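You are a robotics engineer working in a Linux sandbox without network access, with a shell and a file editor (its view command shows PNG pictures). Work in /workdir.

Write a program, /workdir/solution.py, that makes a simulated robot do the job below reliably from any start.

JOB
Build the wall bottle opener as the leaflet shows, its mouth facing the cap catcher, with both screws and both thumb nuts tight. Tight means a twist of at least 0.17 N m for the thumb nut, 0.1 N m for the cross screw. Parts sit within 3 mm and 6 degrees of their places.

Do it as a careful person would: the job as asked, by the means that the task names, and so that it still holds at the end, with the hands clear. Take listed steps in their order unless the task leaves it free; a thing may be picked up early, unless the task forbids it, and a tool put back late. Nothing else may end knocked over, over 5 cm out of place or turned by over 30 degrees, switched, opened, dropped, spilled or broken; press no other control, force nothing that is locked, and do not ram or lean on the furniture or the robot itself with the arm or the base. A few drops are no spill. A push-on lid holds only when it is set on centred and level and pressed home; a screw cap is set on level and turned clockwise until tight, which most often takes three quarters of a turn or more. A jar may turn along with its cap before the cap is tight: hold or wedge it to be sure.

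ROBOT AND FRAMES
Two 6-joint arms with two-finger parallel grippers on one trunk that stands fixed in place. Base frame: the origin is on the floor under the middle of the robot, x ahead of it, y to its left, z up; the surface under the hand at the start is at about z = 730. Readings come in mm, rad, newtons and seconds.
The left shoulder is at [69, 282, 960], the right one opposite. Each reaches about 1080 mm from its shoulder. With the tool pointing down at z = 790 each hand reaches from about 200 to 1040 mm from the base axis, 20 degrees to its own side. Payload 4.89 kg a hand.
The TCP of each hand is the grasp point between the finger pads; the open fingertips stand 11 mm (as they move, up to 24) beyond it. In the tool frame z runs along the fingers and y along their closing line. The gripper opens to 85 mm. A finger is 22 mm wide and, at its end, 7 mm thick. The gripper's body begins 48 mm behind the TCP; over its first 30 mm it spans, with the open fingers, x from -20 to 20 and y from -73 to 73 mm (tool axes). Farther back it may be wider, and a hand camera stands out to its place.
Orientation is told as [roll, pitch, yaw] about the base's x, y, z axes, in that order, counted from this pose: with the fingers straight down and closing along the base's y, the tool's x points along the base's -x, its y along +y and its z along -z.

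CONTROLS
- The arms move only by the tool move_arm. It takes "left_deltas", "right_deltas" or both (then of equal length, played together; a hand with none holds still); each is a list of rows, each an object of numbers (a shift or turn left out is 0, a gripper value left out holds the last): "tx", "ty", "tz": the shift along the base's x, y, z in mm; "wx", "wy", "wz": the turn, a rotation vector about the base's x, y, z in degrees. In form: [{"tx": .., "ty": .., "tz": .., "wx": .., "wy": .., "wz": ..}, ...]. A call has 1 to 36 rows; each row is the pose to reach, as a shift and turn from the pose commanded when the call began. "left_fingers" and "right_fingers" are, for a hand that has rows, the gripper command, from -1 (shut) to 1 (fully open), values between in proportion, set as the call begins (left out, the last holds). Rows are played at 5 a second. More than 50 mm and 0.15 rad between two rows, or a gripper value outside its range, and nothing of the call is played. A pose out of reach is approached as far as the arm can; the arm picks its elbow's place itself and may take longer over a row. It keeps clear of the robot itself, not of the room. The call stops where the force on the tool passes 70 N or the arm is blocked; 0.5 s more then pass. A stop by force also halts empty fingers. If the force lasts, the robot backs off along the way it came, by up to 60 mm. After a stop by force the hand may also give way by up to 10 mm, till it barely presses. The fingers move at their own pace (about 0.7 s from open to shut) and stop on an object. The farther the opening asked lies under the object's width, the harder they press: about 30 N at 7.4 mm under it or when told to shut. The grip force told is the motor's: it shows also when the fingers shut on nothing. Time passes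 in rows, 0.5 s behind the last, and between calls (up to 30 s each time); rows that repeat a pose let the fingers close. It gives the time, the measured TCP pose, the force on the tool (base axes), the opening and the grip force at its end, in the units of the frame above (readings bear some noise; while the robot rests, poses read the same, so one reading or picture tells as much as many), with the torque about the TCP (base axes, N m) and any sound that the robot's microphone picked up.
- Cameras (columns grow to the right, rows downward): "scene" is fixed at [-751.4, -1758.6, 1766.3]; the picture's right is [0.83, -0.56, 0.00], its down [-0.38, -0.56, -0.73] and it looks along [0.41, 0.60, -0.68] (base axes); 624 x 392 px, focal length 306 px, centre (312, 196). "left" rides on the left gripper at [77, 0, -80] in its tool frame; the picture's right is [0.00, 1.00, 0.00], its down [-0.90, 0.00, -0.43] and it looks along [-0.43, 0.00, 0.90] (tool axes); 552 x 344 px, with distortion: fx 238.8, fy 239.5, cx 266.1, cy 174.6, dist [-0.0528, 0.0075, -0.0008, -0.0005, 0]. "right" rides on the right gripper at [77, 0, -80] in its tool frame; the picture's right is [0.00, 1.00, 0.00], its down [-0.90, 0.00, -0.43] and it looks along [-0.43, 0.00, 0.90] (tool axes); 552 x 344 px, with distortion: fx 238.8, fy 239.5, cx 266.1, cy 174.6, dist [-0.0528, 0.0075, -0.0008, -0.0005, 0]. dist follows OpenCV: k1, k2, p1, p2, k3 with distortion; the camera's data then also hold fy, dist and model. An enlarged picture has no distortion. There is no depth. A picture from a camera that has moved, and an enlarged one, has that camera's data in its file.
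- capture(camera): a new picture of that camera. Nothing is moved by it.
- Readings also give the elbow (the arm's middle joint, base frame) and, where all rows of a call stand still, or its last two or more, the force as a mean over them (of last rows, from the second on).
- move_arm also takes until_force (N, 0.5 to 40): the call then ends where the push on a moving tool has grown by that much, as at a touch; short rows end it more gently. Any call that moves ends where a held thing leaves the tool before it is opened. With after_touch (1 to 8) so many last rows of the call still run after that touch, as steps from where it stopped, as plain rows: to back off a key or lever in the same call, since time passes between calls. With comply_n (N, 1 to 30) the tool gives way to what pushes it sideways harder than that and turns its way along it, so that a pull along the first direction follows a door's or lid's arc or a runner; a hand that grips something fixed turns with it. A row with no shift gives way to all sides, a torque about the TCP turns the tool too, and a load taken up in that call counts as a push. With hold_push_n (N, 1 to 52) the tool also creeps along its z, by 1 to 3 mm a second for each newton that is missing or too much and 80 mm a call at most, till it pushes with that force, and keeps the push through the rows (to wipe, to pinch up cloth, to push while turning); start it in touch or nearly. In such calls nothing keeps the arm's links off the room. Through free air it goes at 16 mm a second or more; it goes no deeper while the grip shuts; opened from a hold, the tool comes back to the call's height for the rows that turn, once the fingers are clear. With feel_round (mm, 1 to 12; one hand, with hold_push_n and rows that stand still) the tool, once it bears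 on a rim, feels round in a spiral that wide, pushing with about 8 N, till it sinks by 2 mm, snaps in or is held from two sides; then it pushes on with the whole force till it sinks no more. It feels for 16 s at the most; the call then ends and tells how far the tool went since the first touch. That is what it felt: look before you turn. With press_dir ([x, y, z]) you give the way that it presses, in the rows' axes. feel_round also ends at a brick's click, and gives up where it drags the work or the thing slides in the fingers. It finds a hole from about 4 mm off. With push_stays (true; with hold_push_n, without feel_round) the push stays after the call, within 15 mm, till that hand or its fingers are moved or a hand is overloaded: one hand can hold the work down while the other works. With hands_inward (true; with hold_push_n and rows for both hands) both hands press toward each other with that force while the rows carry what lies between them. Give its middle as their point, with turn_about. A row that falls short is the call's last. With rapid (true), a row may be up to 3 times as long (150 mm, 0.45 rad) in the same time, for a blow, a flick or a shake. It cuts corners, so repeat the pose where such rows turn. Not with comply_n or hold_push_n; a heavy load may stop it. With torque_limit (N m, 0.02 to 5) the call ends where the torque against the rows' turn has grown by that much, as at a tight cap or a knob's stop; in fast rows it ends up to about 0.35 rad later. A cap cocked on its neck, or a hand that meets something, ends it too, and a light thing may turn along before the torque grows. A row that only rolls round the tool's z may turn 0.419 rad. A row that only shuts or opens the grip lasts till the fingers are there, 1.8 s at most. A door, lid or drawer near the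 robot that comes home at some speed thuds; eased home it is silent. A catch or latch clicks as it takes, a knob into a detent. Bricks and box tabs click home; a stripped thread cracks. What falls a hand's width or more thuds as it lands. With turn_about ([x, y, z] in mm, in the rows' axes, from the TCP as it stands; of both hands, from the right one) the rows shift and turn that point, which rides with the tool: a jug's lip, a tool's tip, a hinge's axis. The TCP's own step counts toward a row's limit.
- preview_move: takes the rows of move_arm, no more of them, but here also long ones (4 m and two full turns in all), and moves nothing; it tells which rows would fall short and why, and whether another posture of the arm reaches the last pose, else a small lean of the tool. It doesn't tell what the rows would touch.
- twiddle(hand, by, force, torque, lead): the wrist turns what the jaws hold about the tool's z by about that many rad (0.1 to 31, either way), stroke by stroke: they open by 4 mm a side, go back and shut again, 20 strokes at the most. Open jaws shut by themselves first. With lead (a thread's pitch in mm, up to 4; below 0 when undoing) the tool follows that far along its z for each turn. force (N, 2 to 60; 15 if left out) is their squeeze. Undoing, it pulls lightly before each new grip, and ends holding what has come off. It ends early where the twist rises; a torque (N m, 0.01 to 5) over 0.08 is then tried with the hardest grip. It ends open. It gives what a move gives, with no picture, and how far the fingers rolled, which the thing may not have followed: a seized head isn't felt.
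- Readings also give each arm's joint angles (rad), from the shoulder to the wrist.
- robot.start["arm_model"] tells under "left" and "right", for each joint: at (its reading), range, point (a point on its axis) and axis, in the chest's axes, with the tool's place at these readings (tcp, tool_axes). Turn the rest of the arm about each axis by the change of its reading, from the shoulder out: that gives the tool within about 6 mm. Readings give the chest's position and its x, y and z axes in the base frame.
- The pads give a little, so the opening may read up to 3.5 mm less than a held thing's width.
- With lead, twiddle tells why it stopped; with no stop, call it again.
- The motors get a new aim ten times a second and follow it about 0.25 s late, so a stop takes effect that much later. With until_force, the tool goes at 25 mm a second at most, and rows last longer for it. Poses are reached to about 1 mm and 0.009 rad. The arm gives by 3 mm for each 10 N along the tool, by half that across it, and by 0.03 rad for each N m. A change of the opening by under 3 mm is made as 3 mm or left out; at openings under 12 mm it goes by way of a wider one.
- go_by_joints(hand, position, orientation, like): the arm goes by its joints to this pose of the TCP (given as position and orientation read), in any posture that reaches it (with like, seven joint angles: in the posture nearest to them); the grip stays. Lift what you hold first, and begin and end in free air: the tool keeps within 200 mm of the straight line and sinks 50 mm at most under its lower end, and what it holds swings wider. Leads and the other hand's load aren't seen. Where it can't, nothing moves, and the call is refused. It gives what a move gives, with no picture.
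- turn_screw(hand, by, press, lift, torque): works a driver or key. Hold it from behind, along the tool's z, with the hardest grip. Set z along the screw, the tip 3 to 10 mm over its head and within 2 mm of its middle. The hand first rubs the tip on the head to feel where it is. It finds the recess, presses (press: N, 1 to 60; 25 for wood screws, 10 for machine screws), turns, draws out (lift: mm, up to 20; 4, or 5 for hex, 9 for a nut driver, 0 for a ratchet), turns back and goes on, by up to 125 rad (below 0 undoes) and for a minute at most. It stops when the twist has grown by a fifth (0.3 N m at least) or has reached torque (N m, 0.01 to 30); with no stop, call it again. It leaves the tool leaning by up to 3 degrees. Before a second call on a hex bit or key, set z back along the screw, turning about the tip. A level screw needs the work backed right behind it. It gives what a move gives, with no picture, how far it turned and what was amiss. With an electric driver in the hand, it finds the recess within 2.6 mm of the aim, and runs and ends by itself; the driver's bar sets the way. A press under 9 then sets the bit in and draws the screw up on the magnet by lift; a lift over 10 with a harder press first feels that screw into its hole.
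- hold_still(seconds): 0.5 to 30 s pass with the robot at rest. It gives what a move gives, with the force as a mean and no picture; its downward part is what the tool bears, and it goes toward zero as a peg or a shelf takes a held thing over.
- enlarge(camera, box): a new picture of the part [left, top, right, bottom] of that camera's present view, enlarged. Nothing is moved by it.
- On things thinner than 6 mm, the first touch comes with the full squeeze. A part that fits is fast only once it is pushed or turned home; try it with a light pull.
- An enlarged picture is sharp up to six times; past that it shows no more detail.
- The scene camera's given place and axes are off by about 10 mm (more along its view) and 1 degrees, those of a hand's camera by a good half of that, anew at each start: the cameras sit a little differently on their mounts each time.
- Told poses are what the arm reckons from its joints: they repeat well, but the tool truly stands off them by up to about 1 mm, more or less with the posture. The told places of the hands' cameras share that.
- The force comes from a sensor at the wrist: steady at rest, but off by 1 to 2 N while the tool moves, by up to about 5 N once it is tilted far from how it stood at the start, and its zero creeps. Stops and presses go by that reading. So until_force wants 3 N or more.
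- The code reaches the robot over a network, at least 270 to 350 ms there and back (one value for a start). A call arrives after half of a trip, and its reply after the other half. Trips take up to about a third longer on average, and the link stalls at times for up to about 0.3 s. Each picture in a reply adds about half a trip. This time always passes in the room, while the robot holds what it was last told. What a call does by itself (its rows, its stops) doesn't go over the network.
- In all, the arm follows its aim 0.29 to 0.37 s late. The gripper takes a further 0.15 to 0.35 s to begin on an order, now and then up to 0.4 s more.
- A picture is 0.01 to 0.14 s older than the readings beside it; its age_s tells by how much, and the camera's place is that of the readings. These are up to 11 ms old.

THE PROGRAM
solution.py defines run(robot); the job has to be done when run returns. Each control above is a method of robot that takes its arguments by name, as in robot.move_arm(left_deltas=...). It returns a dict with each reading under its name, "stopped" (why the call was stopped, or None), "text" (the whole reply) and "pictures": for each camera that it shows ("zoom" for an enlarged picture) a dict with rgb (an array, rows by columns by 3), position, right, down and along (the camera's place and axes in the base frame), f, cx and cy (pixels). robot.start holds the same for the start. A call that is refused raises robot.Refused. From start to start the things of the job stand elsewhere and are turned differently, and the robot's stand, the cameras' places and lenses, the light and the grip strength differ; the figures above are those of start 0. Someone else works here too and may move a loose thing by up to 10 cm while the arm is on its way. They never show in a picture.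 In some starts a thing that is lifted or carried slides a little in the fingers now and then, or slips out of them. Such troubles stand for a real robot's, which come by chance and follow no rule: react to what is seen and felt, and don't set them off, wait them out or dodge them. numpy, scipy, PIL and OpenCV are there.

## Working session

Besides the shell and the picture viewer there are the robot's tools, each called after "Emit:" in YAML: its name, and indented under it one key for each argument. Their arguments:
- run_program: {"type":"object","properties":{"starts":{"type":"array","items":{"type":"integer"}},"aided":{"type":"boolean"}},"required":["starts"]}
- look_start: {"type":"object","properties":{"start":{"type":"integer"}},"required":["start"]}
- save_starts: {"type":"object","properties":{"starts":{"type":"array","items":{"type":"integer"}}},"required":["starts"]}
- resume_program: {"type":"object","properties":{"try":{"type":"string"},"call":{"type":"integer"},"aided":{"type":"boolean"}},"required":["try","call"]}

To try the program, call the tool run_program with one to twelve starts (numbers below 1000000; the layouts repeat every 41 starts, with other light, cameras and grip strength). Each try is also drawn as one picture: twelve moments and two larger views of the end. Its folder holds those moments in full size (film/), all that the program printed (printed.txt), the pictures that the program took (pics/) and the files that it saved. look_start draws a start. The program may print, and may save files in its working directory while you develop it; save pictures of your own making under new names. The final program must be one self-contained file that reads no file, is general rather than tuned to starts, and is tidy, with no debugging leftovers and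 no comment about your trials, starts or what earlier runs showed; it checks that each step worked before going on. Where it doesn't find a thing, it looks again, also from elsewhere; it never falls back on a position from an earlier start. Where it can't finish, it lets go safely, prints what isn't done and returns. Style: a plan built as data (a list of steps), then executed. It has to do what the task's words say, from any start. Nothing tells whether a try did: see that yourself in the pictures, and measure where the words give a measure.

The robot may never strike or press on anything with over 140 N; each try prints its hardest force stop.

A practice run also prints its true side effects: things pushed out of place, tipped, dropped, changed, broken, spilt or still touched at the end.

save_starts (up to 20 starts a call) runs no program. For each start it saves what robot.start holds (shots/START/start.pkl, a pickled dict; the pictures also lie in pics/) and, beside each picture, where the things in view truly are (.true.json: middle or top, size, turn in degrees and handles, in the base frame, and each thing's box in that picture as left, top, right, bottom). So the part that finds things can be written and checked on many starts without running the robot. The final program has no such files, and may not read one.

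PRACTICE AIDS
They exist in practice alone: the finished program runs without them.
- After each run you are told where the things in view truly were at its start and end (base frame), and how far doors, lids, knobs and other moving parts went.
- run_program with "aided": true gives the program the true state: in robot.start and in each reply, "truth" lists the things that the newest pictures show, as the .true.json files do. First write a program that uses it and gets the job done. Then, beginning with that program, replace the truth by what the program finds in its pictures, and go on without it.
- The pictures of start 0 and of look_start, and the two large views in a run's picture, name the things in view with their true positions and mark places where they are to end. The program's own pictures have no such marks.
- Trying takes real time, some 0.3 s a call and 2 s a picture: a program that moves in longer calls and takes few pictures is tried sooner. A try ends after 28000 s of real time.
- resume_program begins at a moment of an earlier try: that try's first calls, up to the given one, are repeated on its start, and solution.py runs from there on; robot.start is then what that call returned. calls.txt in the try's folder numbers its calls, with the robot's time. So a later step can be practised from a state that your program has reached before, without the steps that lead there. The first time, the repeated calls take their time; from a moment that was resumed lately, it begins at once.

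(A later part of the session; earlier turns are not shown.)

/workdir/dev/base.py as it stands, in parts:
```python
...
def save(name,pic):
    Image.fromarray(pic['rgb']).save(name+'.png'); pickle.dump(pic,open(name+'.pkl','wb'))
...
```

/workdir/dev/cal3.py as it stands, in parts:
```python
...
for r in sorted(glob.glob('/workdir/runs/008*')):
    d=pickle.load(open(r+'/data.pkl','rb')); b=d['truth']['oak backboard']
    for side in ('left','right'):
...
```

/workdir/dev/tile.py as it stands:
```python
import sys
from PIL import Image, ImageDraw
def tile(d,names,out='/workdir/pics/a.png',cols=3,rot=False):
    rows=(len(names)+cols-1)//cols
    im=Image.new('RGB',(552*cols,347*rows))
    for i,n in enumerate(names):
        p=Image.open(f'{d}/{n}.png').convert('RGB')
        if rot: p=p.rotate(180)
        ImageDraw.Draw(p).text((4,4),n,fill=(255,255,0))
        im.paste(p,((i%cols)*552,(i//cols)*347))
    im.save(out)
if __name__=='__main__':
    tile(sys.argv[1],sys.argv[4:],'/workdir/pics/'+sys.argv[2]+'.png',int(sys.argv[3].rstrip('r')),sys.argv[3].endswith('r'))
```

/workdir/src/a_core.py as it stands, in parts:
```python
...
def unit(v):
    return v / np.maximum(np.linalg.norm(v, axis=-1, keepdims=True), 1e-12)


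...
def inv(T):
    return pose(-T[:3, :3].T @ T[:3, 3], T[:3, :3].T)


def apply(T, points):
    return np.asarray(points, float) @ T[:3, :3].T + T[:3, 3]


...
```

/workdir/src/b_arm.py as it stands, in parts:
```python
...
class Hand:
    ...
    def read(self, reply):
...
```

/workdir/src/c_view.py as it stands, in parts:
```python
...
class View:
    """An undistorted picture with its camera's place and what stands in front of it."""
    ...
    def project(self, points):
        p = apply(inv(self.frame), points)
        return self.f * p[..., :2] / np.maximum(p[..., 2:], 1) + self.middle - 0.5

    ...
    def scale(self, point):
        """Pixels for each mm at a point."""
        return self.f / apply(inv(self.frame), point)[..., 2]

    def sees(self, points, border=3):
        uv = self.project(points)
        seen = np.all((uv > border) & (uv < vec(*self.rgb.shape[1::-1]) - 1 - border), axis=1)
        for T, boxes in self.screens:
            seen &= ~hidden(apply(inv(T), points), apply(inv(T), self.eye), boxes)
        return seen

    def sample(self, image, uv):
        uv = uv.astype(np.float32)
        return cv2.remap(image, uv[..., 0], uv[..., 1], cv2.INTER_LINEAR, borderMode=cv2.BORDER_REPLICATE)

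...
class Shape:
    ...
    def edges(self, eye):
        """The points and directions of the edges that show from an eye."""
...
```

Emit:
run_program:
  starts: [2,9,14,17,18,20,26,28,33,34,37,38]
  aided: true

```text
start 2: the program ran to its end; ended at 110 s after 61 calls; force stops 0; side effects: none; picture: runs/009_start2/film.png
truly, at the start (base frame, mm): oak backboard middle [742.0, -43.0, 771.0], turned -178.0 degrees; notched catcher side middle [729.0, -209.0, 766.0], turned -90.0 degrees; notched catcher side middle [729.0, -257.0, 766.0], turned -90.0 degrees; catcher bottom middle [728.0, -305.0, 762.0], turned -90.0 degrees; front slat middle [881.0, -220.0, 736.0], turned -98.0 degrees; front slat middle [954.0, -465.0, 736.0], turned -174.0 degrees; cast opener middle [624.0, 103.0, 746.0], turned -103.0 degrees; thumb nut middle [973.0, 172.0, 737.0], turned -21.0 degrees; thumb nut middle [986.0, -33.0, 740.0], turned -155.0 degrees; cross screw middle [814.0, -152.0, 734.0], turned 111.0 degrees; cross screw middle [732.0, -159.0, 734.0], turned 103.0 degrees; panel rack middle [729.0, -257.0, 743.0], turned -90.0 degrees; cross screwdriver middle [813.0, 165.0, 745.0], turned 34.0 degrees
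truly, at the end (base frame, mm): oak backboard middle [742.0, -43.0, 771.0], turned -178.0 degrees; notched catcher side middle [729.0, -209.0, 766.0], turned -90.0 degrees; notched catcher side middle [729.0, -257.0, 766.0], turned -90.0 degrees; catcher bottom middle [728.0, -305.0, 762.0], turned -90.0 degrees; front slat middle [881.0, -220.0, 736.0], turned -98.0 degrees; front slat middle [954.0, -465.0, 736.0], turned -174.0 degrees; cast opener middle [624.0, 103.0, 746.0], turned -103.0 degrees; thumb nut middle [973.0, 172.0, 737.0], turned -21.0 degrees; thumb nut middle [986.0, -33.0, 740.0], turned -155.0 degrees; cross screw middle [814.0, -152.0, 734.0], turned 111.0 degrees; cross screw middle [732.0, -159.0, 734.0], turned 103.0 degrees; backing square middle [713.0, 540.0, 736.0], turned -90.0 degrees; opener blank middle [768.0, 458.0, 741.0], turned 0.0 degrees; heel block middle [798.0, 540.0, 743.0], turned -90.0 degrees; panel rack middle [729.0, -257.0, 743.0], turned -90.0 degrees

start 9: the program ran to its end; ended at 110 s after 61 calls; force stops 0; side effects: none; picture: runs/009_start9/film.png
truly, at the start (base frame, mm): oak backboard middle [614.0, 72.0, 771.0], turned 170.0 degrees; notched catcher side middle [688.0, -117.0, 766.0], turned -66.0 degrees; notched catcher side middle [707.0, -161.0, 766.0], turned -66.0 degrees; catcher bottom middle [727.0, -205.0, 762.0], turned -66.0 degrees; front slat middle [760.0, -280.0, 736.0], turned -90.0 degrees; front slat middle [858.0, -375.0, 736.0], turned -154.0 degrees; cast opener middle [731.0, 236.0, 746.0], turned 39.0 degrees; thumb nut middle [870.0, -365.0, 749.0], turned -71.0 degrees; thumb nut middle [583.0, -140.0, 737.0], turned -28.0 degrees; cross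 screw middle [606.0, 314.0, 734.0], turned -178.0 degrees; cross screw middle [875.0, -139.0, 734.0], turned -124.0 degrees; panel rack middle [707.0, -161.0, 743.0], turned -66.0 degrees; cross screwdriver middle [766.0, 351.0, 745.0], turned 3.0 degrees; screw block middle [863.0, 130.0, 741.0], turned -90.0 degrees; nut board middle [863.0, -30.0, 743.0], turned -90.0 degrees
truly, at the end (base frame, mm): oak backboard middle [614.0, 72.0, 771.0], turned 170.0 degrees; notched catcher side middle [688.0, -117.0, 766.0], turned -66.0 degrees; notched catcher side middle [707.0, -161.0, 766.0], turned -66.0 degrees; catcher bottom middle [727.0, -205.0, 762.0], turned -66.0 degrees; front slat middle [760.0, -280.0, 736.0], turned -90.0 degrees; front slat middle [858.0, -375.0, 736.0], turned -154.0 degrees; cast opener middle [731.0, 236.0, 746.0], turned 39.0 degrees; thumb nut middle [870.0, -365.0, 749.0], turned -71.0 degrees; thumb nut middle [583.0, -140.0, 737.0], turned -28.0 degrees; cross screw middle [606.0, 314.0, 734.0], turned -178.0 degrees; cross screw middle [875.0, -139.0, 734.0], turned -124.0 degrees; backing square middle [613.0, 590.0, 736.0], turned -90.0 degrees; opener blank middle [668.0, 508.0, 741.0], turned 0.0 degrees; heel block middle [698.0, 590.0, 743.0], turned -90.0 degrees; cross screwdriver middle [766.0, 351.0, 745.0], turned 3.0 degrees; clamp bar middle [783.0, 570.0, 737.0], turned 0.0 degrees

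start 14: the program ran to its end; ended at 113 s after 61 calls; force stops 0; side effects: none; picture: runs/009_start14/film.png
truly, at the start (base frame, mm): oak backboard middle [806.0, -97.0, 771.0], turned -177.0 degrees; notched catcher side middle [774.0, -263.0, 766.0], turned -80.0 degrees; notched catcher side middle [782.0, -310.0, 766.0], turned -80.0 degrees; catcher bottom middle [791.0, -357.0, 762.0], turned -80.0 degrees; front slat middle [941.0, -253.0, 736.0], turned 105.0 degrees; front slat middle [956.0, -476.0, 736.0], turned 47.0 degrees; cast opener middle [696.0, 104.0, 746.0], turned 161.0 degrees; thumb nut middle [914.0, 86.0, 737.0], turned -108.0 degrees; thumb nut middle [1038.0, -183.0, 737.0], turned 161.0 degrees; cross screw middle [867.0, 171.0, 734.0], turned -161.0 degrees; panel rack middle [782.0, -310.0, 743.0], turned -80.0 degrees
truly, at the end (base frame, mm): oak backboard middle [806.0, -97.0, 771.0], turned -177.0 degrees; notched catcher side middle [774.0, -263.0, 766.0], turned -80.0 degrees; notched catcher side middle [782.0, -310.0, 766.0], turned -80.0 degrees; catcher bottom middle [791.0, -357.0, 762.0], turned -80.0 degrees; front slat middle [941.0, -253.0, 736.0], turned 105.0 degrees; front slat middle [956.0, -476.0, 736.0], turned 47.0 degrees; cast opener middle [696.0, 104.0, 746.0], turned 161.0 degrees; thumb nut middle [914.0, 86.0, 737.0], turned -108.0 degrees; cross screw middle [977.0, 168.0, 734.0], turned 108.0 degrees; cross screw middle [867.0, 171.0, 734.0], turned -161.0 degrees; backing square middle [763.0, 540.0, 736.0], turned -90.0 degrees; opener blank middle [818.0, 458.0, 741.0], turned 0.0 degrees; panel rack middle [782.0, -310.0, 743.0], turned -80.0 degrees

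start 17: the program ran to its end; ended at 113 s after 61 calls; force stops 0; side effects: none; picture: runs/009_start17/film.png
truly, at the start (base frame, mm): oak backboard middle [817.0, -43.0, 771.0], turned -91.0 degrees; notched catcher side middle [736.0, -268.0, 766.0], turned -87.0 degrees; notched catcher side middle [739.0, -316.0, 766.0], turned -87.0 degrees; catcher bottom middle [741.0, -364.0, 762.0], turned -87.0 degrees; front slat middle [884.0, -426.0, 736.0], turned 144.0 degrees; front slat middle [926.0, -285.0, 736.0], turned -108.0 degrees; cast opener middle [1018.0, 207.0, 746.0], turned -130.0 degrees; thumb nut middle [708.0, 61.0, 737.0], turned 148.0 degrees; thumb nut middle [679.0, -49.0, 737.0], turned -138.0 degrees; cross screw middle [857.0, 208.0, 734.0], turned -139.0 degrees; cross screw middle [893.0, -227.0, 734.0], turned -46.0 degrees; panel rack middle [739.0, -316.0, 743.0], turned -87.0 degrees; cross screwdriver middle [744.0, 297.0, 745.0], turned 25.0 degrees
truly, at the end (base frame, mm): oak backboard middle [817.0, -43.0, 771.0], turned -91.0 degrees; notched catcher side middle [736.0, -268.0, 766.0], turned -87.0 degrees; notched catcher side middle [739.0, -316.0, 766.0], turned -87.0 degrees; catcher bottom middle [741.0, -364.0, 762.0], turned -87.0 degrees; front slat middle [884.0, -426.0, 736.0], turned 144.0 degrees; front slat middle [926.0, -285.0, 736.0], turned -108.0 degrees; cast opener middle [1018.0, 207.0, 746.0], turned -130.0 degrees; thumb nut middle [708.0, 61.0, 737.0], turned 148.0 degrees; thumb nut middle [679.0, -49.0, 737.0], turned -138.0 degrees; cross screw middle [857.0, 208.0, 734.0], turned -139.0 degrees; cross screw middle [893.0, -227.0, 734.0], turned -46.0 degrees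; backing square middle [713.0, 540.0, 736.0], turned -90.0 degrees; opener blank middle [768.0, 458.0, 741.0], turned 0.0 degrees; panel rack middle [739.0, -316.0, 743.0], turned -87.0 degrees; cross screwdriver middle [744.0, 297.0, 745.0], turned 25.0 degrees; heel block middle [798.0, 540.0, 743.0], turned -90.0 degrees

start 18: the program ran to its end; ended at 114 s after 61 calls; force stops 0; side effects: none; picture: runs/009_start18/film.png
truly, at the start (base frame, mm): oak backboard middle [700.0, -27.0, 771.0], turned -94.0 degrees; notched catcher side middle [750.0, -225.0, 766.0], turned -71.0 degrees; notched catcher side middle [765.0, -270.0, 766.0], turned -71.0 degrees; catcher bottom middle [780.0, -316.0, 762.0], turned -71.0 degrees; front slat middle [781.0, -418.0, 736.0], turned 107.0 degrees; front slat middle [925.0, -343.0, 736.0], turned -179.0 degrees; cast opener middle [823.0, 228.0, 746.0], turned 4.0 degrees; thumb nut middle [883.0, -295.0, 737.0], turned -157.0 degrees; thumb nut middle [873.0, -244.0, 737.0], turned 60.0 degrees; cross screw middle [666.0, 172.0, 734.0], turned 123.0 degrees; cross screw middle [988.0, 65.0, 734.0], turned -92.0 degrees; panel rack middle [765.0, -270.0, 743.0], turned -71.0 degrees
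truly, at the end (base frame, mm): oak backboard middle [700.0, -27.0, 771.0], turned -94.0 degrees; notched catcher side middle [750.0, -225.0, 766.0], turned -71.0 degrees; notched catcher side middle [765.0, -270.0, 766.0], turned -71.0 degrees; catcher bottom middle [780.0, -316.0, 762.0], turned -71.0 degrees; front slat middle [781.0, -418.0, 736.0], turned 107.0 degrees; front slat middle [925.0, -343.0, 736.0], turned -179.0 degrees; cast opener middle [823.0, 228.0, 746.0], turned 4.0 degrees; thumb nut middle [883.0, -295.0, 737.0], turned -157.0 degrees; thumb nut middle [873.0, -244.0, 737.0], turned 60.0 degrees; cross screw middle [666.0, 172.0, 734.0], turned 123.0 degrees; backing square middle [713.0, 590.0, 736.0], turned -90.0 degrees; opener blank middle [768.0, 508.0, 741.0], turned 0.0 degrees; cross screwdriver middle [813.0, 375.0, 745.0], turned -9.0 degrees; heel block middle [798.0, 590.0, 743.0], turned -90.0 degrees; panel rack middle [765.0, -270.0, 743.0], turned -71.0 degrees

start 20: the program ran to its end; ended at 108 s after 61 calls; force stops 0; side effects: none; picture: runs/009_start20/film.png
truly, at the start (base frame, mm): oak backboard middle [793.0, -63.0, 771.0], turned 84.0 degrees; notched catcher side middle [757.0, -291.0, 766.0], turned -108.0 degrees; notched catcher side middle [743.0, -336.0, 766.0], turned -108.0 degrees; catcher bottom middle [728.0, -382.0, 762.0], turned -108.0 degrees; front slat middle [943.0, -237.0, 736.0], turned -21.0 degrees; front slat middle [896.0, -465.0, 736.0], turned -132.0 degrees; cast opener middle [640.0, 100.0, 746.0], turned -19.0 degrees; thumb nut middle [994.0, 177.0, 737.0], turned -40.0 degrees; thumb nut middle [910.0, 84.0, 737.0], turned 95.0 degrees;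 cross screw middle [904.0, 151.0, 734.0], turned 102.0 degrees; cross screw middle [952.0, -223.0, 746.0], turned -124.0 degrees; panel rack middle [743.0, -336.0, 743.0], turned -108.0 degrees; cross screwdriver middle [771.0, 284.0, 745.0], turned 35.0 degrees
truly, at the end (base frame, mm): oak backboard middle [793.0, -63.0, 771.0], turned 84.0 degrees; notched catcher side middle [757.0, -291.0, 766.0], turned -108.0 degrees; notched catcher side middle [743.0, -336.0, 766.0], turned -108.0 degrees; catcher bottom middle [728.0, -382.0, 762.0], turned -108.0 degrees; front slat middle [943.0, -237.0, 736.0], turned -21.0 degrees; front slat middle [896.0, -465.0, 736.0], turned -132.0 degrees; cast opener middle [640.0, 100.0, 746.0], turned -19.0 degrees; thumb nut middle [994.0, 177.0, 737.0], turned -40.0 degrees; thumb nut middle [910.0, 84.0, 737.0], turned 95.0 degrees; cross screw middle [904.0, 151.0, 734.0], turned 102.0 degrees; cross screw middle [952.0, -223.0, 746.0], turned -124.0 degrees; backing square middle [713.0, 540.0, 736.0], turned -90.0 degrees; opener blank middle [768.0, 458.0, 741.0], turned 0.0 degrees; panel rack middle [743.0, -336.0, 743.0], turned -108.0 degrees; heel block middle [798.0, 540.0, 743.0], turned -90.0 degrees; cross screwdriver middle [771.0, 284.0, 745.0], turned 35.0 degrees

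start 26: the program ran to its end; ended at 112 s after 61 calls; force stops 0; side effects: none; picture: runs/009_start26/film.png
truly, at the start (base frame, mm): oak backboard middle [629.0, 113.0, 771.0], turned 129.0 degrees; notched catcher side middle [782.0, -165.0, 766.0], turned -122.0 degrees; notched catcher side middle [756.0, -205.0, 766.0], turned -122.0 degrees; catcher bottom middle [731.0, -246.0, 762.0], turned -122.0 degrees; front slat middle [858.0, -77.0, 736.0], turned -82.0 degrees; front slat middle [1080.0, -166.0, 736.0], turned 164.0 degrees; cast opener middle [610.0, 323.0, 746.0], turned -89.0 degrees; thumb nut middle [879.0, -102.0, 740.0], turned 35.0 degrees; thumb nut middle [801.0, 307.0, 737.0], turned 167.0 degrees; cross screw middle [836.0, -13.0, 734.0], turned 2.0 degrees; cross screw middle [821.0, 62.0, 734.0], turned -168.0 degrees; cross screwdriver middle [837.0, 466.0, 745.0], turned -4.0 degrees; panel rack middle [756.0, -205.0, 743.0], turned -122.0 degrees; opener blank middle [718.0, 608.0, 741.0], turned 0.0 degrees; screw block middle [913.0, 230.0, 741.0], turned -90.0 degrees; backing square middle [663.0, 690.0, 736.0], turned -90.0 degrees
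truly, at the end (base frame, mm): oak backboard middle [629.0, 113.0, 771.0], turned 129.0 degrees; notched catcher side middle [782.0, -165.0, 766.0], turned -122.0 degrees; notched catcher side middle [756.0, -205.0, 766.0], turned -122.0 degrees; catcher bottom middle [731.0, -246.0, 762.0], turned -122.0 degrees; front slat middle [858.0, -77.0, 736.0], turned -82.0 degrees; front slat middle [1080.0, -166.0, 736.0], turned 164.0 degrees; cast opener middle [610.0, 323.0, 746.0], turned -89.0 degrees; thumb nut middle [879.0, -102.0, 740.0], turned 35.0 degrees; thumb nut middle [801.0, 307.0, 737.0], turned 167.0 degrees; cross screw middle [836.0, -13.0, 734.0], turned 2.0 degrees; cross screw middle [821.0, 62.0, 734.0], turned -168.0 degrees; opener blank middle [718.0, 608.0, 741.0], turned 0.0 degrees; maple bottle opener middle [623.0, -715.0, 741.0], turned -90.0 degrees; backing square middle [663.0, 690.0, 736.0], turned -90.0 degrees; cross screwdriver middle [837.0, 466.0, 745.0], turned -4.0 degrees; heel block middle [748.0, 690.0, 743.0], turned -90.0 degrees

start 28: the program ran to its end; ended at 110 s after 61 calls; force stops 0; side effects: none; picture: runs/009_start28/film.png
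truly, at the start (base frame, mm): oak backboard middle [690.0, 202.0, 771.0], turned -1.0 degrees; notched catcher side middle [608.0, -85.0, 766.0], turned -64.0 degrees; notched catcher side middle [629.0, -128.0, 766.0], turned -64.0 degrees; catcher bottom middle [650.0, -171.0, 762.0], turned -64.0 degrees; front slat middle [755.0, -313.0, 736.0], turned 9.0 degrees; front slat middle [896.0, -91.0, 736.0], turned -12.0 degrees; cast opener middle [750.0, 345.0, 746.0], turned -59.0 degrees; thumb nut middle [861.0, 312.0, 737.0], turned 51.0 degrees; thumb nut middle [827.0, 18.0, 737.0], turned 138.0 degrees; cross screw middle [910.0, -57.0, 746.0], turned 95.0 degrees; cross screw middle [903.0, 352.0, 734.0], turned 124.0 degrees; panel rack middle [629.0, -128.0, 743.0], turned -64.0 degrees; cross screwdriver middle [763.0, 438.0, 745.0], turned -2.0 degrees
truly, at the end (base frame, mm): oak backboard middle [690.0, 202.0, 771.0], turned -1.0 degrees; notched catcher side middle [608.0, -85.0, 766.0], turned -64.0 degrees; notched catcher side middle [629.0, -128.0, 766.0], turned -64.0 degrees; catcher bottom middle [650.0, -171.0, 762.0], turned -64.0 degrees; front slat middle [755.0, -313.0, 736.0], turned 9.0 degrees; front slat middle [896.0, -91.0, 736.0], turned -12.0 degrees; cast opener middle [750.0, 345.0, 746.0], turned -59.0 degrees; thumb nut middle [861.0, 312.0, 737.0], turned 51.0 degrees; thumb nut middle [827.0, 18.0, 737.0], turned 138.0 degrees; cross screwdriver middle [763.0, 438.0, 745.0], turned -2.0 degrees; opener blank middle [718.0, 608.0, 741.0], turned 0.0 degrees; maple bottle opener middle [623.0, -715.0, 741.0], turned -90.0 degrees; backing square middle [663.0, 690.0, 736.0], turned -90.0 degrees; heel block middle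 [748.0, 690.0, 743.0], turned -90.0 degrees; walnut bottle opener middle [623.0, -795.0, 741.0], turned -90.0 degrees

start 33: the program ran to its end; ended at 116 s after 61 calls; force stops 0; side effects: none; picture: runs/009_start33/film.png
truly, at the start (base frame, mm): oak backboard middle [599.0, 125.0, 771.0], turned -7.0 degrees; notched catcher side middle [746.0, -155.0, 766.0], turned -109.0 degrees; notched catcher side middle [730.0, -200.0, 766.0], turned -109.0 degrees; catcher bottom middle [714.0, -245.0, 762.0], turned -109.0 degrees; front slat middle [864.0, -340.0, 736.0], turned -17.0 degrees; front slat middle [864.0, -73.0, 736.0], turned -153.0 degrees; cast opener middle [773.0, 303.0, 746.0], turned -35.0 degrees; thumb nut middle [810.0, 92.0, 737.0], turned 52.0 degrees; thumb nut middle [977.0, -177.0, 737.0], turned -37.0 degrees; cross screw middle [953.0, 160.0, 734.0], turned -2.0 degrees; cross screw middle [857.0, 338.0, 734.0], turned -85.0 degrees; panel rack middle [730.0, -200.0, 743.0], turned -109.0 degrees; cross screwdriver middle [749.0, 453.0, 745.0], turned -24.0 degrees; screw block middle [913.0, 230.0, 741.0], turned -90.0 degrees; nut board middle [845.0, 68.0, 743.0], turned -116.0 degrees
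truly, at the end (base frame, mm): oak backboard middle [599.0, 125.0, 771.0], turned -7.0 degrees; notched catcher side middle [746.0, -155.0, 766.0], turned -109.0 degrees; notched catcher side middle [730.0, -200.0, 766.0], turned -109.0 degrees; catcher bottom middle [714.0, -245.0, 762.0], turned -109.0 degrees; front slat middle [864.0, -340.0, 736.0], turned -17.0 degrees; front slat middle [864.0, -73.0, 736.0], turned -153.0 degrees; cast opener middle [773.0, 303.0, 746.0], turned -35.0 degrees; thumb nut middle [810.0, 92.0, 737.0], turned 52.0 degrees; thumb nut middle [977.0, -177.0, 737.0], turned -37.0 degrees; cross screw middle [953.0, 160.0, 734.0], turned -2.0 degrees; cross screw middle [857.0, 338.0, 734.0], turned -85.0 degrees; cross screwdriver middle [749.0, 453.0, 745.0], turned -24.0 degrees; opener blank middle [718.0, 608.0, 741.0], turned 0.0 degrees; maple bottle opener middle [623.0, -715.0, 741.0], turned -90.0 degrees; backing square middle [663.0, 690.0, 736.0], turned -90.0 degrees; heel block middle [748.0, 690.0, 743.0], turned -90.0 degrees

start 34: the program ran to its end; ended at 111 s after 61 calls; force stops 0; side effects: none; picture: runs/009_start34/film.png
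truly, at the start (base frame, mm): oak backboard middle [721.0, 90.0, 771.0], turned -91.0 degrees; notched catcher side middle [687.0, -162.0, 766.0], turned -94.0 degrees; notched catcher side middle [684.0, -210.0, 766.0], turned -94.0 degrees; catcher bottom middle [680.0, -257.0, 762.0], turned -94.0 degrees; front slat middle [867.0, -131.0, 736.0], turned -36.0 degrees; front slat middle [812.0, -297.0, 736.0], turned -177.0 degrees; cast opener middle [600.0, 354.0, 746.0], turned -79.0 degrees; thumb nut middle [785.0, -174.0, 737.0], turned 50.0 degrees; thumb nut middle [794.0, -95.0, 737.0], turned 20.0 degrees; cross screw middle [729.0, 276.0, 734.0], turned 155.0 degrees; cross screw middle [618.0, 147.0, 734.0], turned -135.0 degrees; panel rack middle [684.0, -210.0, 743.0], turned -94.0 degrees; screw block middle [863.0, 230.0, 741.0], turned -90.0 degrees; cross screwdriver middle [860.0, 422.0, 745.0], turned 15.0 degrees; nut board middle [863.0, 70.0, 743.0], turned -90.0 degrees; opener blank middle [668.0, 608.0, 741.0], turned 0.0 degrees
truly, at the end (base frame, mm): oak backboard middle [721.0, 90.0, 771.0], turned -91.0 degrees; notched catcher side middle [687.0, -162.0, 766.0], turned -94.0 degrees; notched catcher side middle [684.0, -210.0, 766.0], turned -94.0 degrees; catcher bottom middle [680.0, -257.0, 762.0], turned -94.0 degrees; front slat middle [867.0, -131.0, 736.0], turned -36.0 degrees; front slat middle [812.0, -297.0, 736.0], turned -177.0 degrees; cast opener middle [600.0, 354.0, 746.0], turned -79.0 degrees; thumb nut middle [785.0, -174.0, 737.0], turned 50.0 degrees; thumb nut middle [794.0, -95.0, 737.0], turned 20.0 degrees; cross screw middle [729.0, 276.0, 734.0], turned 155.0 degrees; cross screw middle [618.0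, 147.0, 734.0], turned -135.0 degrees; opener blank middle [668.0, 608.0, 741.0], turned 0.0 degrees; backing square middle [613.0, 690.0, 736.0], turned -90.0 degrees; maple bottle opener middle [573.0, -715.0, 741.0], turned -90.0 degrees; heel block middle [698.0, 690.0, 743.0], turned -90.0 degrees; panel rack middle [684.0, -210.0, 743.0], turned -94.0 degrees

start 37: the program ran to its end; ended at 111 s after 61 calls; force stops 0; side effects: none; picture: runs/009_start37/film.png
truly, at the start (base frame, mm): oak backboard middle [718.0, 0.0, 771.0], turned -90.0 degrees; notched catcher side middle [614.0, -225.0, 766.0], turned -108.0 degrees; notched catcher side middle [599.0, -271.0, 766.0], turned -108.0 degrees; catcher bottom middle [584.0, -316.0, 762.0], turned -108.0 degrees; front slat middle [861.0, -244.0, 736.0], turned 23.0 degrees; front slat middle [769.0, -245.0, 736.0], turned -174.0 degrees; cast opener middle [515.0, 50.0, 746.0], turned -114.0 degrees; thumb nut middle [845.0, -122.0, 737.0], turned -48.0 degrees; thumb nut middle [917.0, -37.0, 742.0], turned -102.0 degrees; cross screw middle [740.0, 171.0, 734.0], turned -14.0 degrees; cross screw middle [812.0, -71.0, 734.0], turned 69.0 degrees; panel rack middle [599.0, -271.0, 743.0], turned -108.0 degrees
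truly, at the end (base frame, mm): oak backboard middle [718.0, 0.0, 771.0], turned -90.0 degrees; notched catcher side middle [614.0, -225.0, 766.0], turned -108.0 degrees; notched catcher side middle [599.0, -271.0, 766.0], turned -108.0 degrees; catcher bottom middle [584.0, -316.0, 762.0], turned -108.0 degrees; front slat middle [861.0, -244.0, 736.0], turned 23.0 degrees; front slat middle [769.0, -245.0, 736.0], turned -174.0 degrees; cast opener middle [515.0, 50.0, 746.0], turned -114.0 degrees; thumb nut middle [845.0, -122.0, 737.0], turned -48.0 degrees; thumb nut middle [917.0, -37.0, 742.0], turned -102.0 degrees; cross screw middle [740.0, 171.0, 734.0], turned -14.0 degrees; cross screw middle [812.0, -71.0, 734.0], turned 69.0 degrees; backing square middle [613.0, 590.0, 736.0], turned -90.0 degrees; opener blank middle [668.0, 508.0, 741.0], turned 0.0 degrees; panel rack middle [599.0, -271.0, 743.0], turned -108.0 degrees; heel block middle [698.0, 590.0, 743.0], turned -90.0 degrees; clamp bar middle [783.0, 570.0, 737.0], turned 0.0 degrees

start 38: the program ran to its end; ended at 119 s after 61 calls; force stops 0; side effects: none; picture: runs/009_start38/film.png
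truly, at the start (base frame, mm): oak backboard middle [642.0, 168.0, 771.0], turned 131.0 degrees; notched catcher side middle [670.0, -198.0, 766.0], turned -60.0 degrees; notched catcher side middle [695.0, -240.0, 766.0], turned -60.0 degrees; catcher bottom middle [719.0, -281.0, 762.0], turned -60.0 degrees; front slat middle [796.0, -44.0, 736.0], turned 95.0 degrees; front slat middle [919.0, -203.0, 736.0], turned 20.0 degrees; cast opener middle [636.0, -53.0, 746.0], turned 124.0 degrees; thumb nut middle [871.0, -97.0, 737.0], turned 172.0 degrees; thumb nut middle [1030.0, -217.0, 737.0], turned 161.0 degrees; cross screw middle [862.0, 231.0, 734.0], turned 122.0 degrees; panel rack middle [695.0, -240.0, 743.0], turned -60.0 degrees; opener blank middle [768.0, 558.0, 741.0], turned 0.0 degrees; cross screwdriver middle [938.0, 352.0, 745.0], turned -11.0 degrees
truly, at the end (base frame, mm): oak backboard middle [642.0, 168.0, 771.0], turned 131.0 degrees; notched catcher side middle [670.0, -198.0, 766.0], turned -60.0 degrees; notched catcher side middle [695.0, -240.0, 766.0], turned -60.0 degrees; catcher bottom middle [719.0, -281.0, 762.0], turned -60.0 degrees; front slat middle [796.0, -44.0, 736.0], turned 95.0 degrees; front slat middle [919.0, -203.0, 736.0], turned 20.0 degrees; cast opener middle [636.0, -53.0, 746.0], turned 124.0 degrees; thumb nut middle [871.0, -97.0, 737.0], turned 172.0 degrees; thumb nut middle [1030.0, -217.0, 737.0], turned 161.0 degrees; cross screw middle [862.0, 231.0, 734.0], turned 122.0 degrees; backing square middle [713.0, 640.0, 736.0], turned -90.0 degrees; opener blank middle [768.0, 558.0, 741.0], turned 0.0 degrees; panel rack middle [695.0, -240.0, 743.0], turned -60.0 degrees; maple bottle opener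 middle [673.0, -765.0, 741.0], turned -90.0 degrees; heel block middle [798.0, 640.0, 743.0], turned -90.0 degrees
```

```bash
cd /workdir
cat > dev/common.py <<'E'
import pickle,glob,sys,os,time
from PIL import Image, ImageDraw
for _f in sorted(glob.glob('/workdir/src/*.py')): exec(compile(open(_f).read(),_f,'exec'))
np.set_printoptions(precision=2,suppress=True,linewidth=200)
def draw(view,items,scale=1):
    im=cv2.resize(view.rgb.astype(np.uint8),None,fx=scale,fy=scale,interpolation=cv2.INTER_CUBIC)
    for shape,T in items:
        p,_=shape.edges(apply(inv(T),view.eye)); p=apply(T,p); p=p[view.sees(p)]
        for u in (view.project(p)+.5)*scale-.5: cv2.circle(im,tuple(np.round(u*16).astype(int)),12,(0,255,255),-1,cv2.LINE_AA,4)
    return im
def show(ims,cols,name='a',labels=None,scale=1):
    ims=[np.clip(i,0,255).astype(np.uint8) for i in ims]
    if scale!=1: ims=[cv2.resize(i,None,fx=scale,fy=scale,interpolation=cv2.INTER_AREA) for i in ims]
    h=max(i.shape[0] for i in ims); w=max(i.shape[1] for i in ims)
    out=Image.new('RGB',(w*cols,h*((len(ims)+cols-1)//cols)))
    for k,i in enumerate(ims):
        p=Image.fromarray(i).convert('RGB')
        if labels: ImageDraw.Draw(p).text((3,3),str(labels[k]),fill=(255,255,0))
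        out.paste(p,(k%cols*w,k//cols*h))
    out.save(f'/workdir/pics/{name}.png')
def data9():
    return {int(r.split('start')[1]):pickle.load(open(r+'/data.pkl','rb')) for r in glob.glob('/workdir/runs/009*')}
E
cat > dev/mos.py <<'E'
exec(open('/workdir/dev/common.py').read())
D=data9(); ims=[]
xs,ys=np.meshgrid(np.arange(1200,420,-1.5),np.arange(620,-620,-1.5),indexing='ij'); P=np.stack([xs,ys,0*xs+732],-1)
for s in sorted(D):
    best=np.full(xs.shape,-1.); im=np.zeros(xs.shape+(3,))
    for sh in D[s]['shots']:
        if sh['tag']!='survey': continue
        v=View(sh['pic'],np.eye(4),85); ok=v.sees(P.reshape(-1,3)).reshape(xs.shape)
        q=np.where(ok,v.scale(P)*unit(v.eye-P)[...,2],-1); m=q>best; best[m]=q[m]; im[m]=v.sample(v.rgb,v.project(P))[m]
    ims.append(im)
show(ims,3,'a',sorted(D),0.8)
E
python dev/mos.py
```

```text
(no output)
```

View /workdir/pics/a.png

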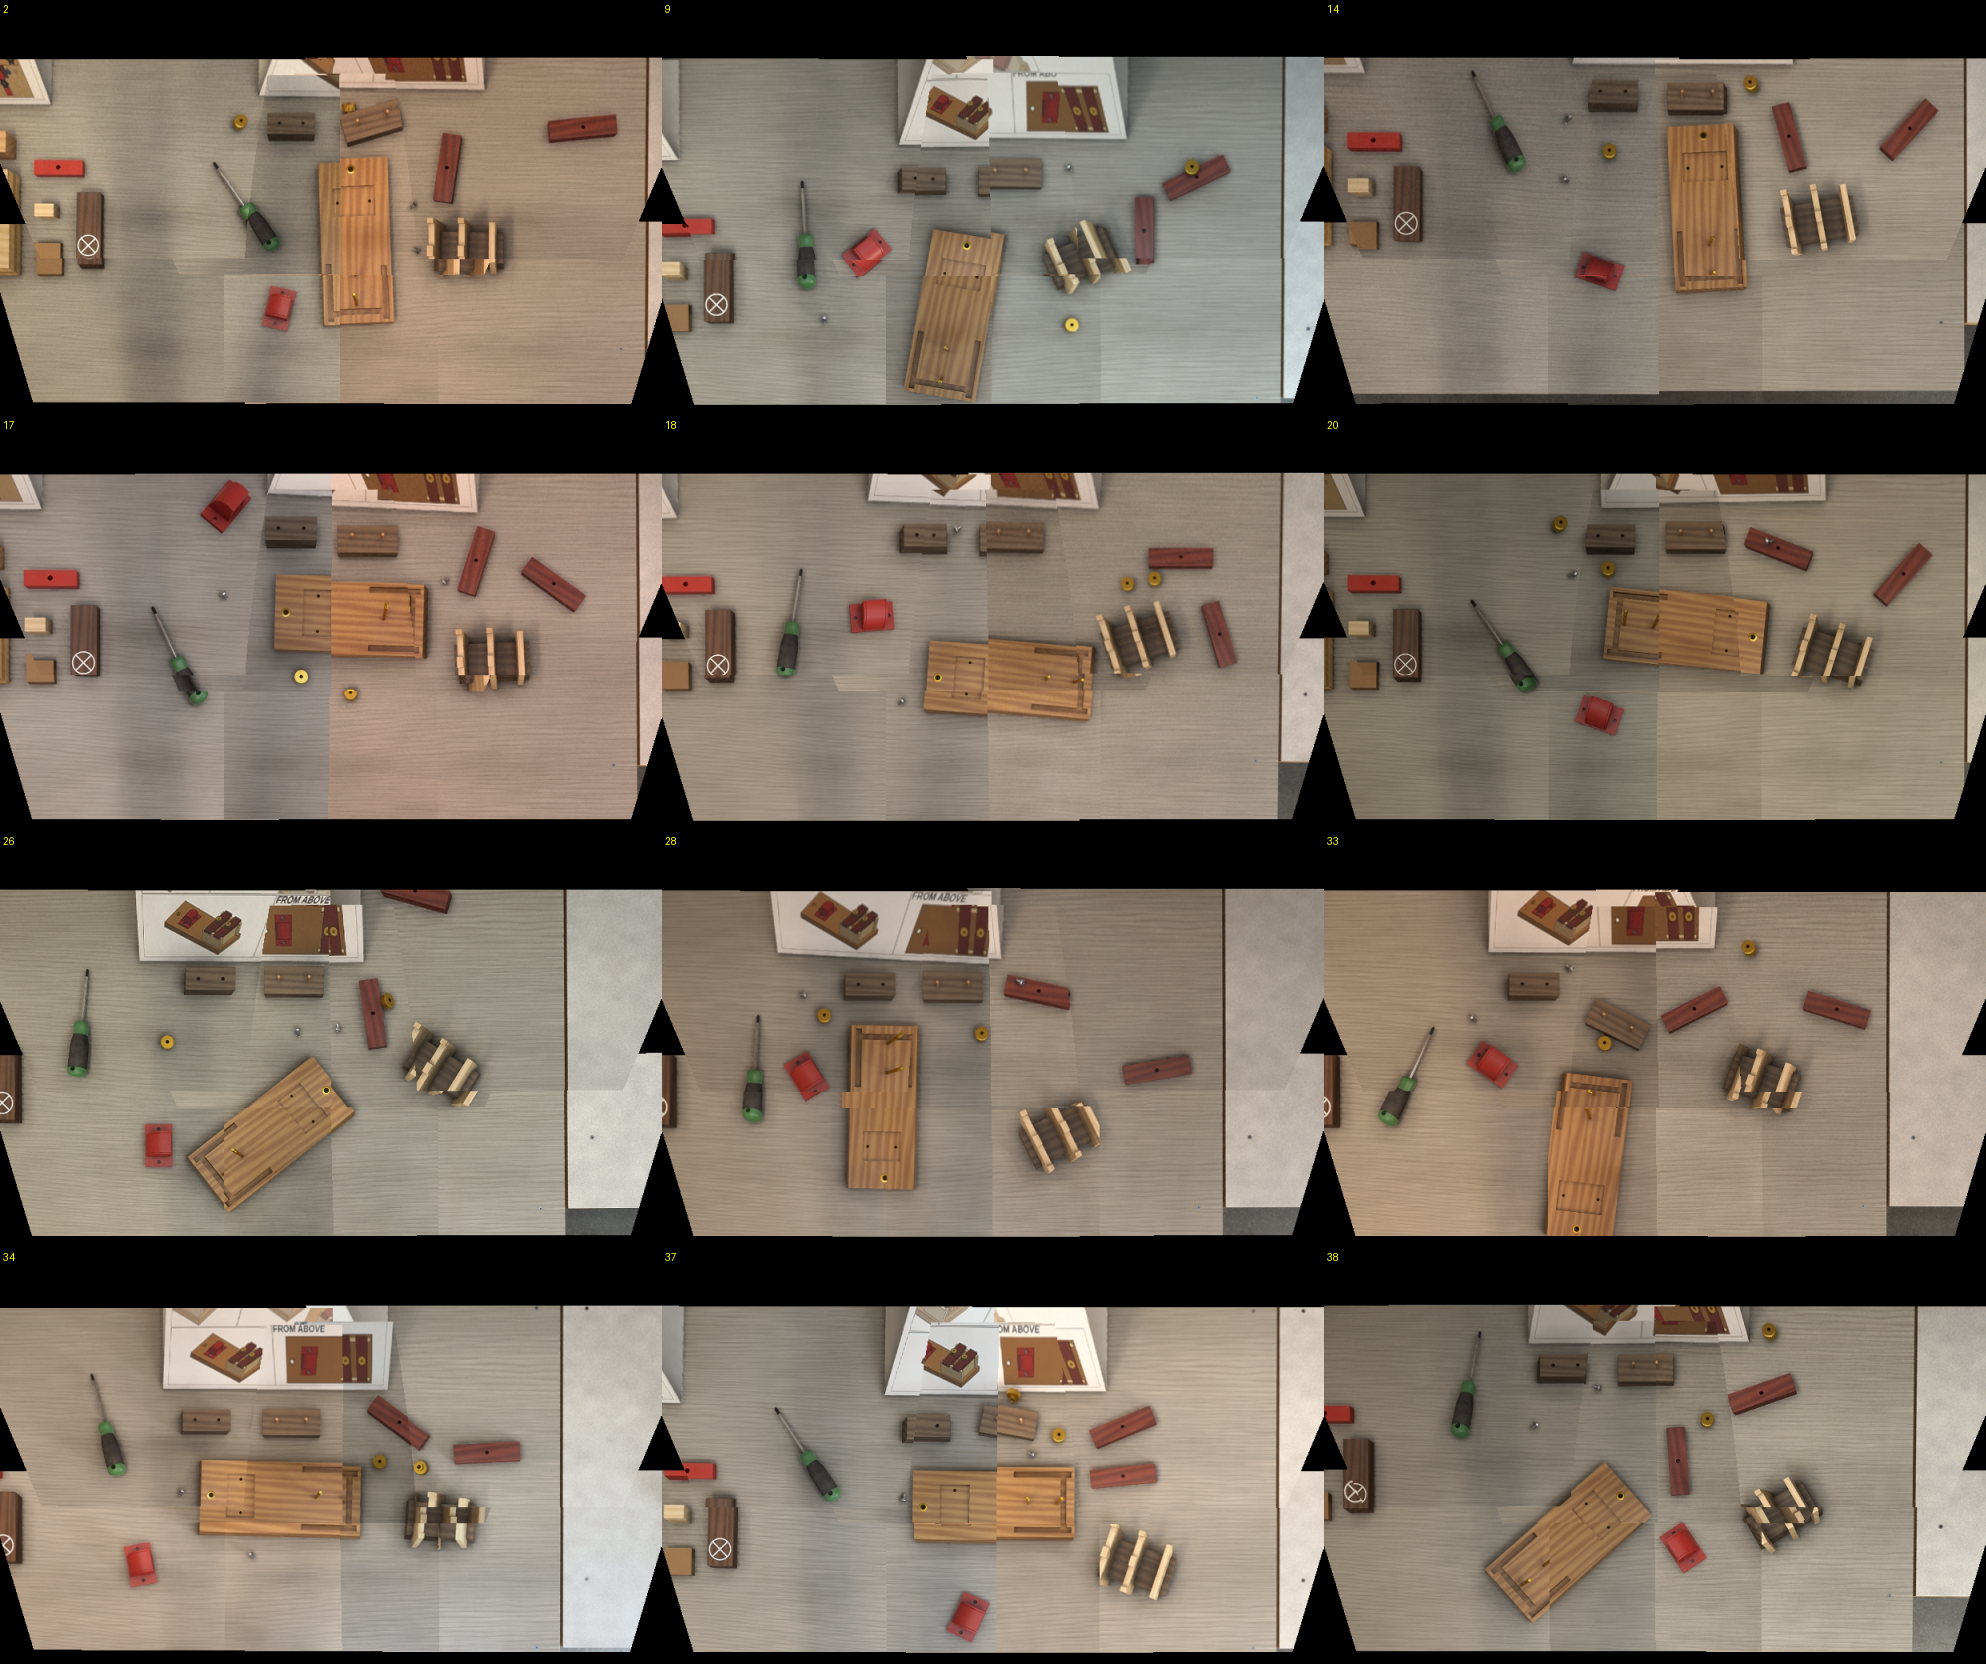

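```bash
cd /workdir; cat > dev/cl.py <<'E'
exec(open('/workdir/dev/common.py').read())
D=data9()
for name,out in (('thumb nut','a'),('cross screw','b')):
    ims=[];lab=[]
    for s in sorted(D):
        for sh in D[s]['shots']:
            if sh['tag'][0]==name: ims.append(sh['pic']['rgb'][:,76:476]); lab.append(f"{s} {sh['tag'][1]}")
    show(ims,8,out,lab,0.55)
E
python dev/cl.py
```

```text
(no output)
```

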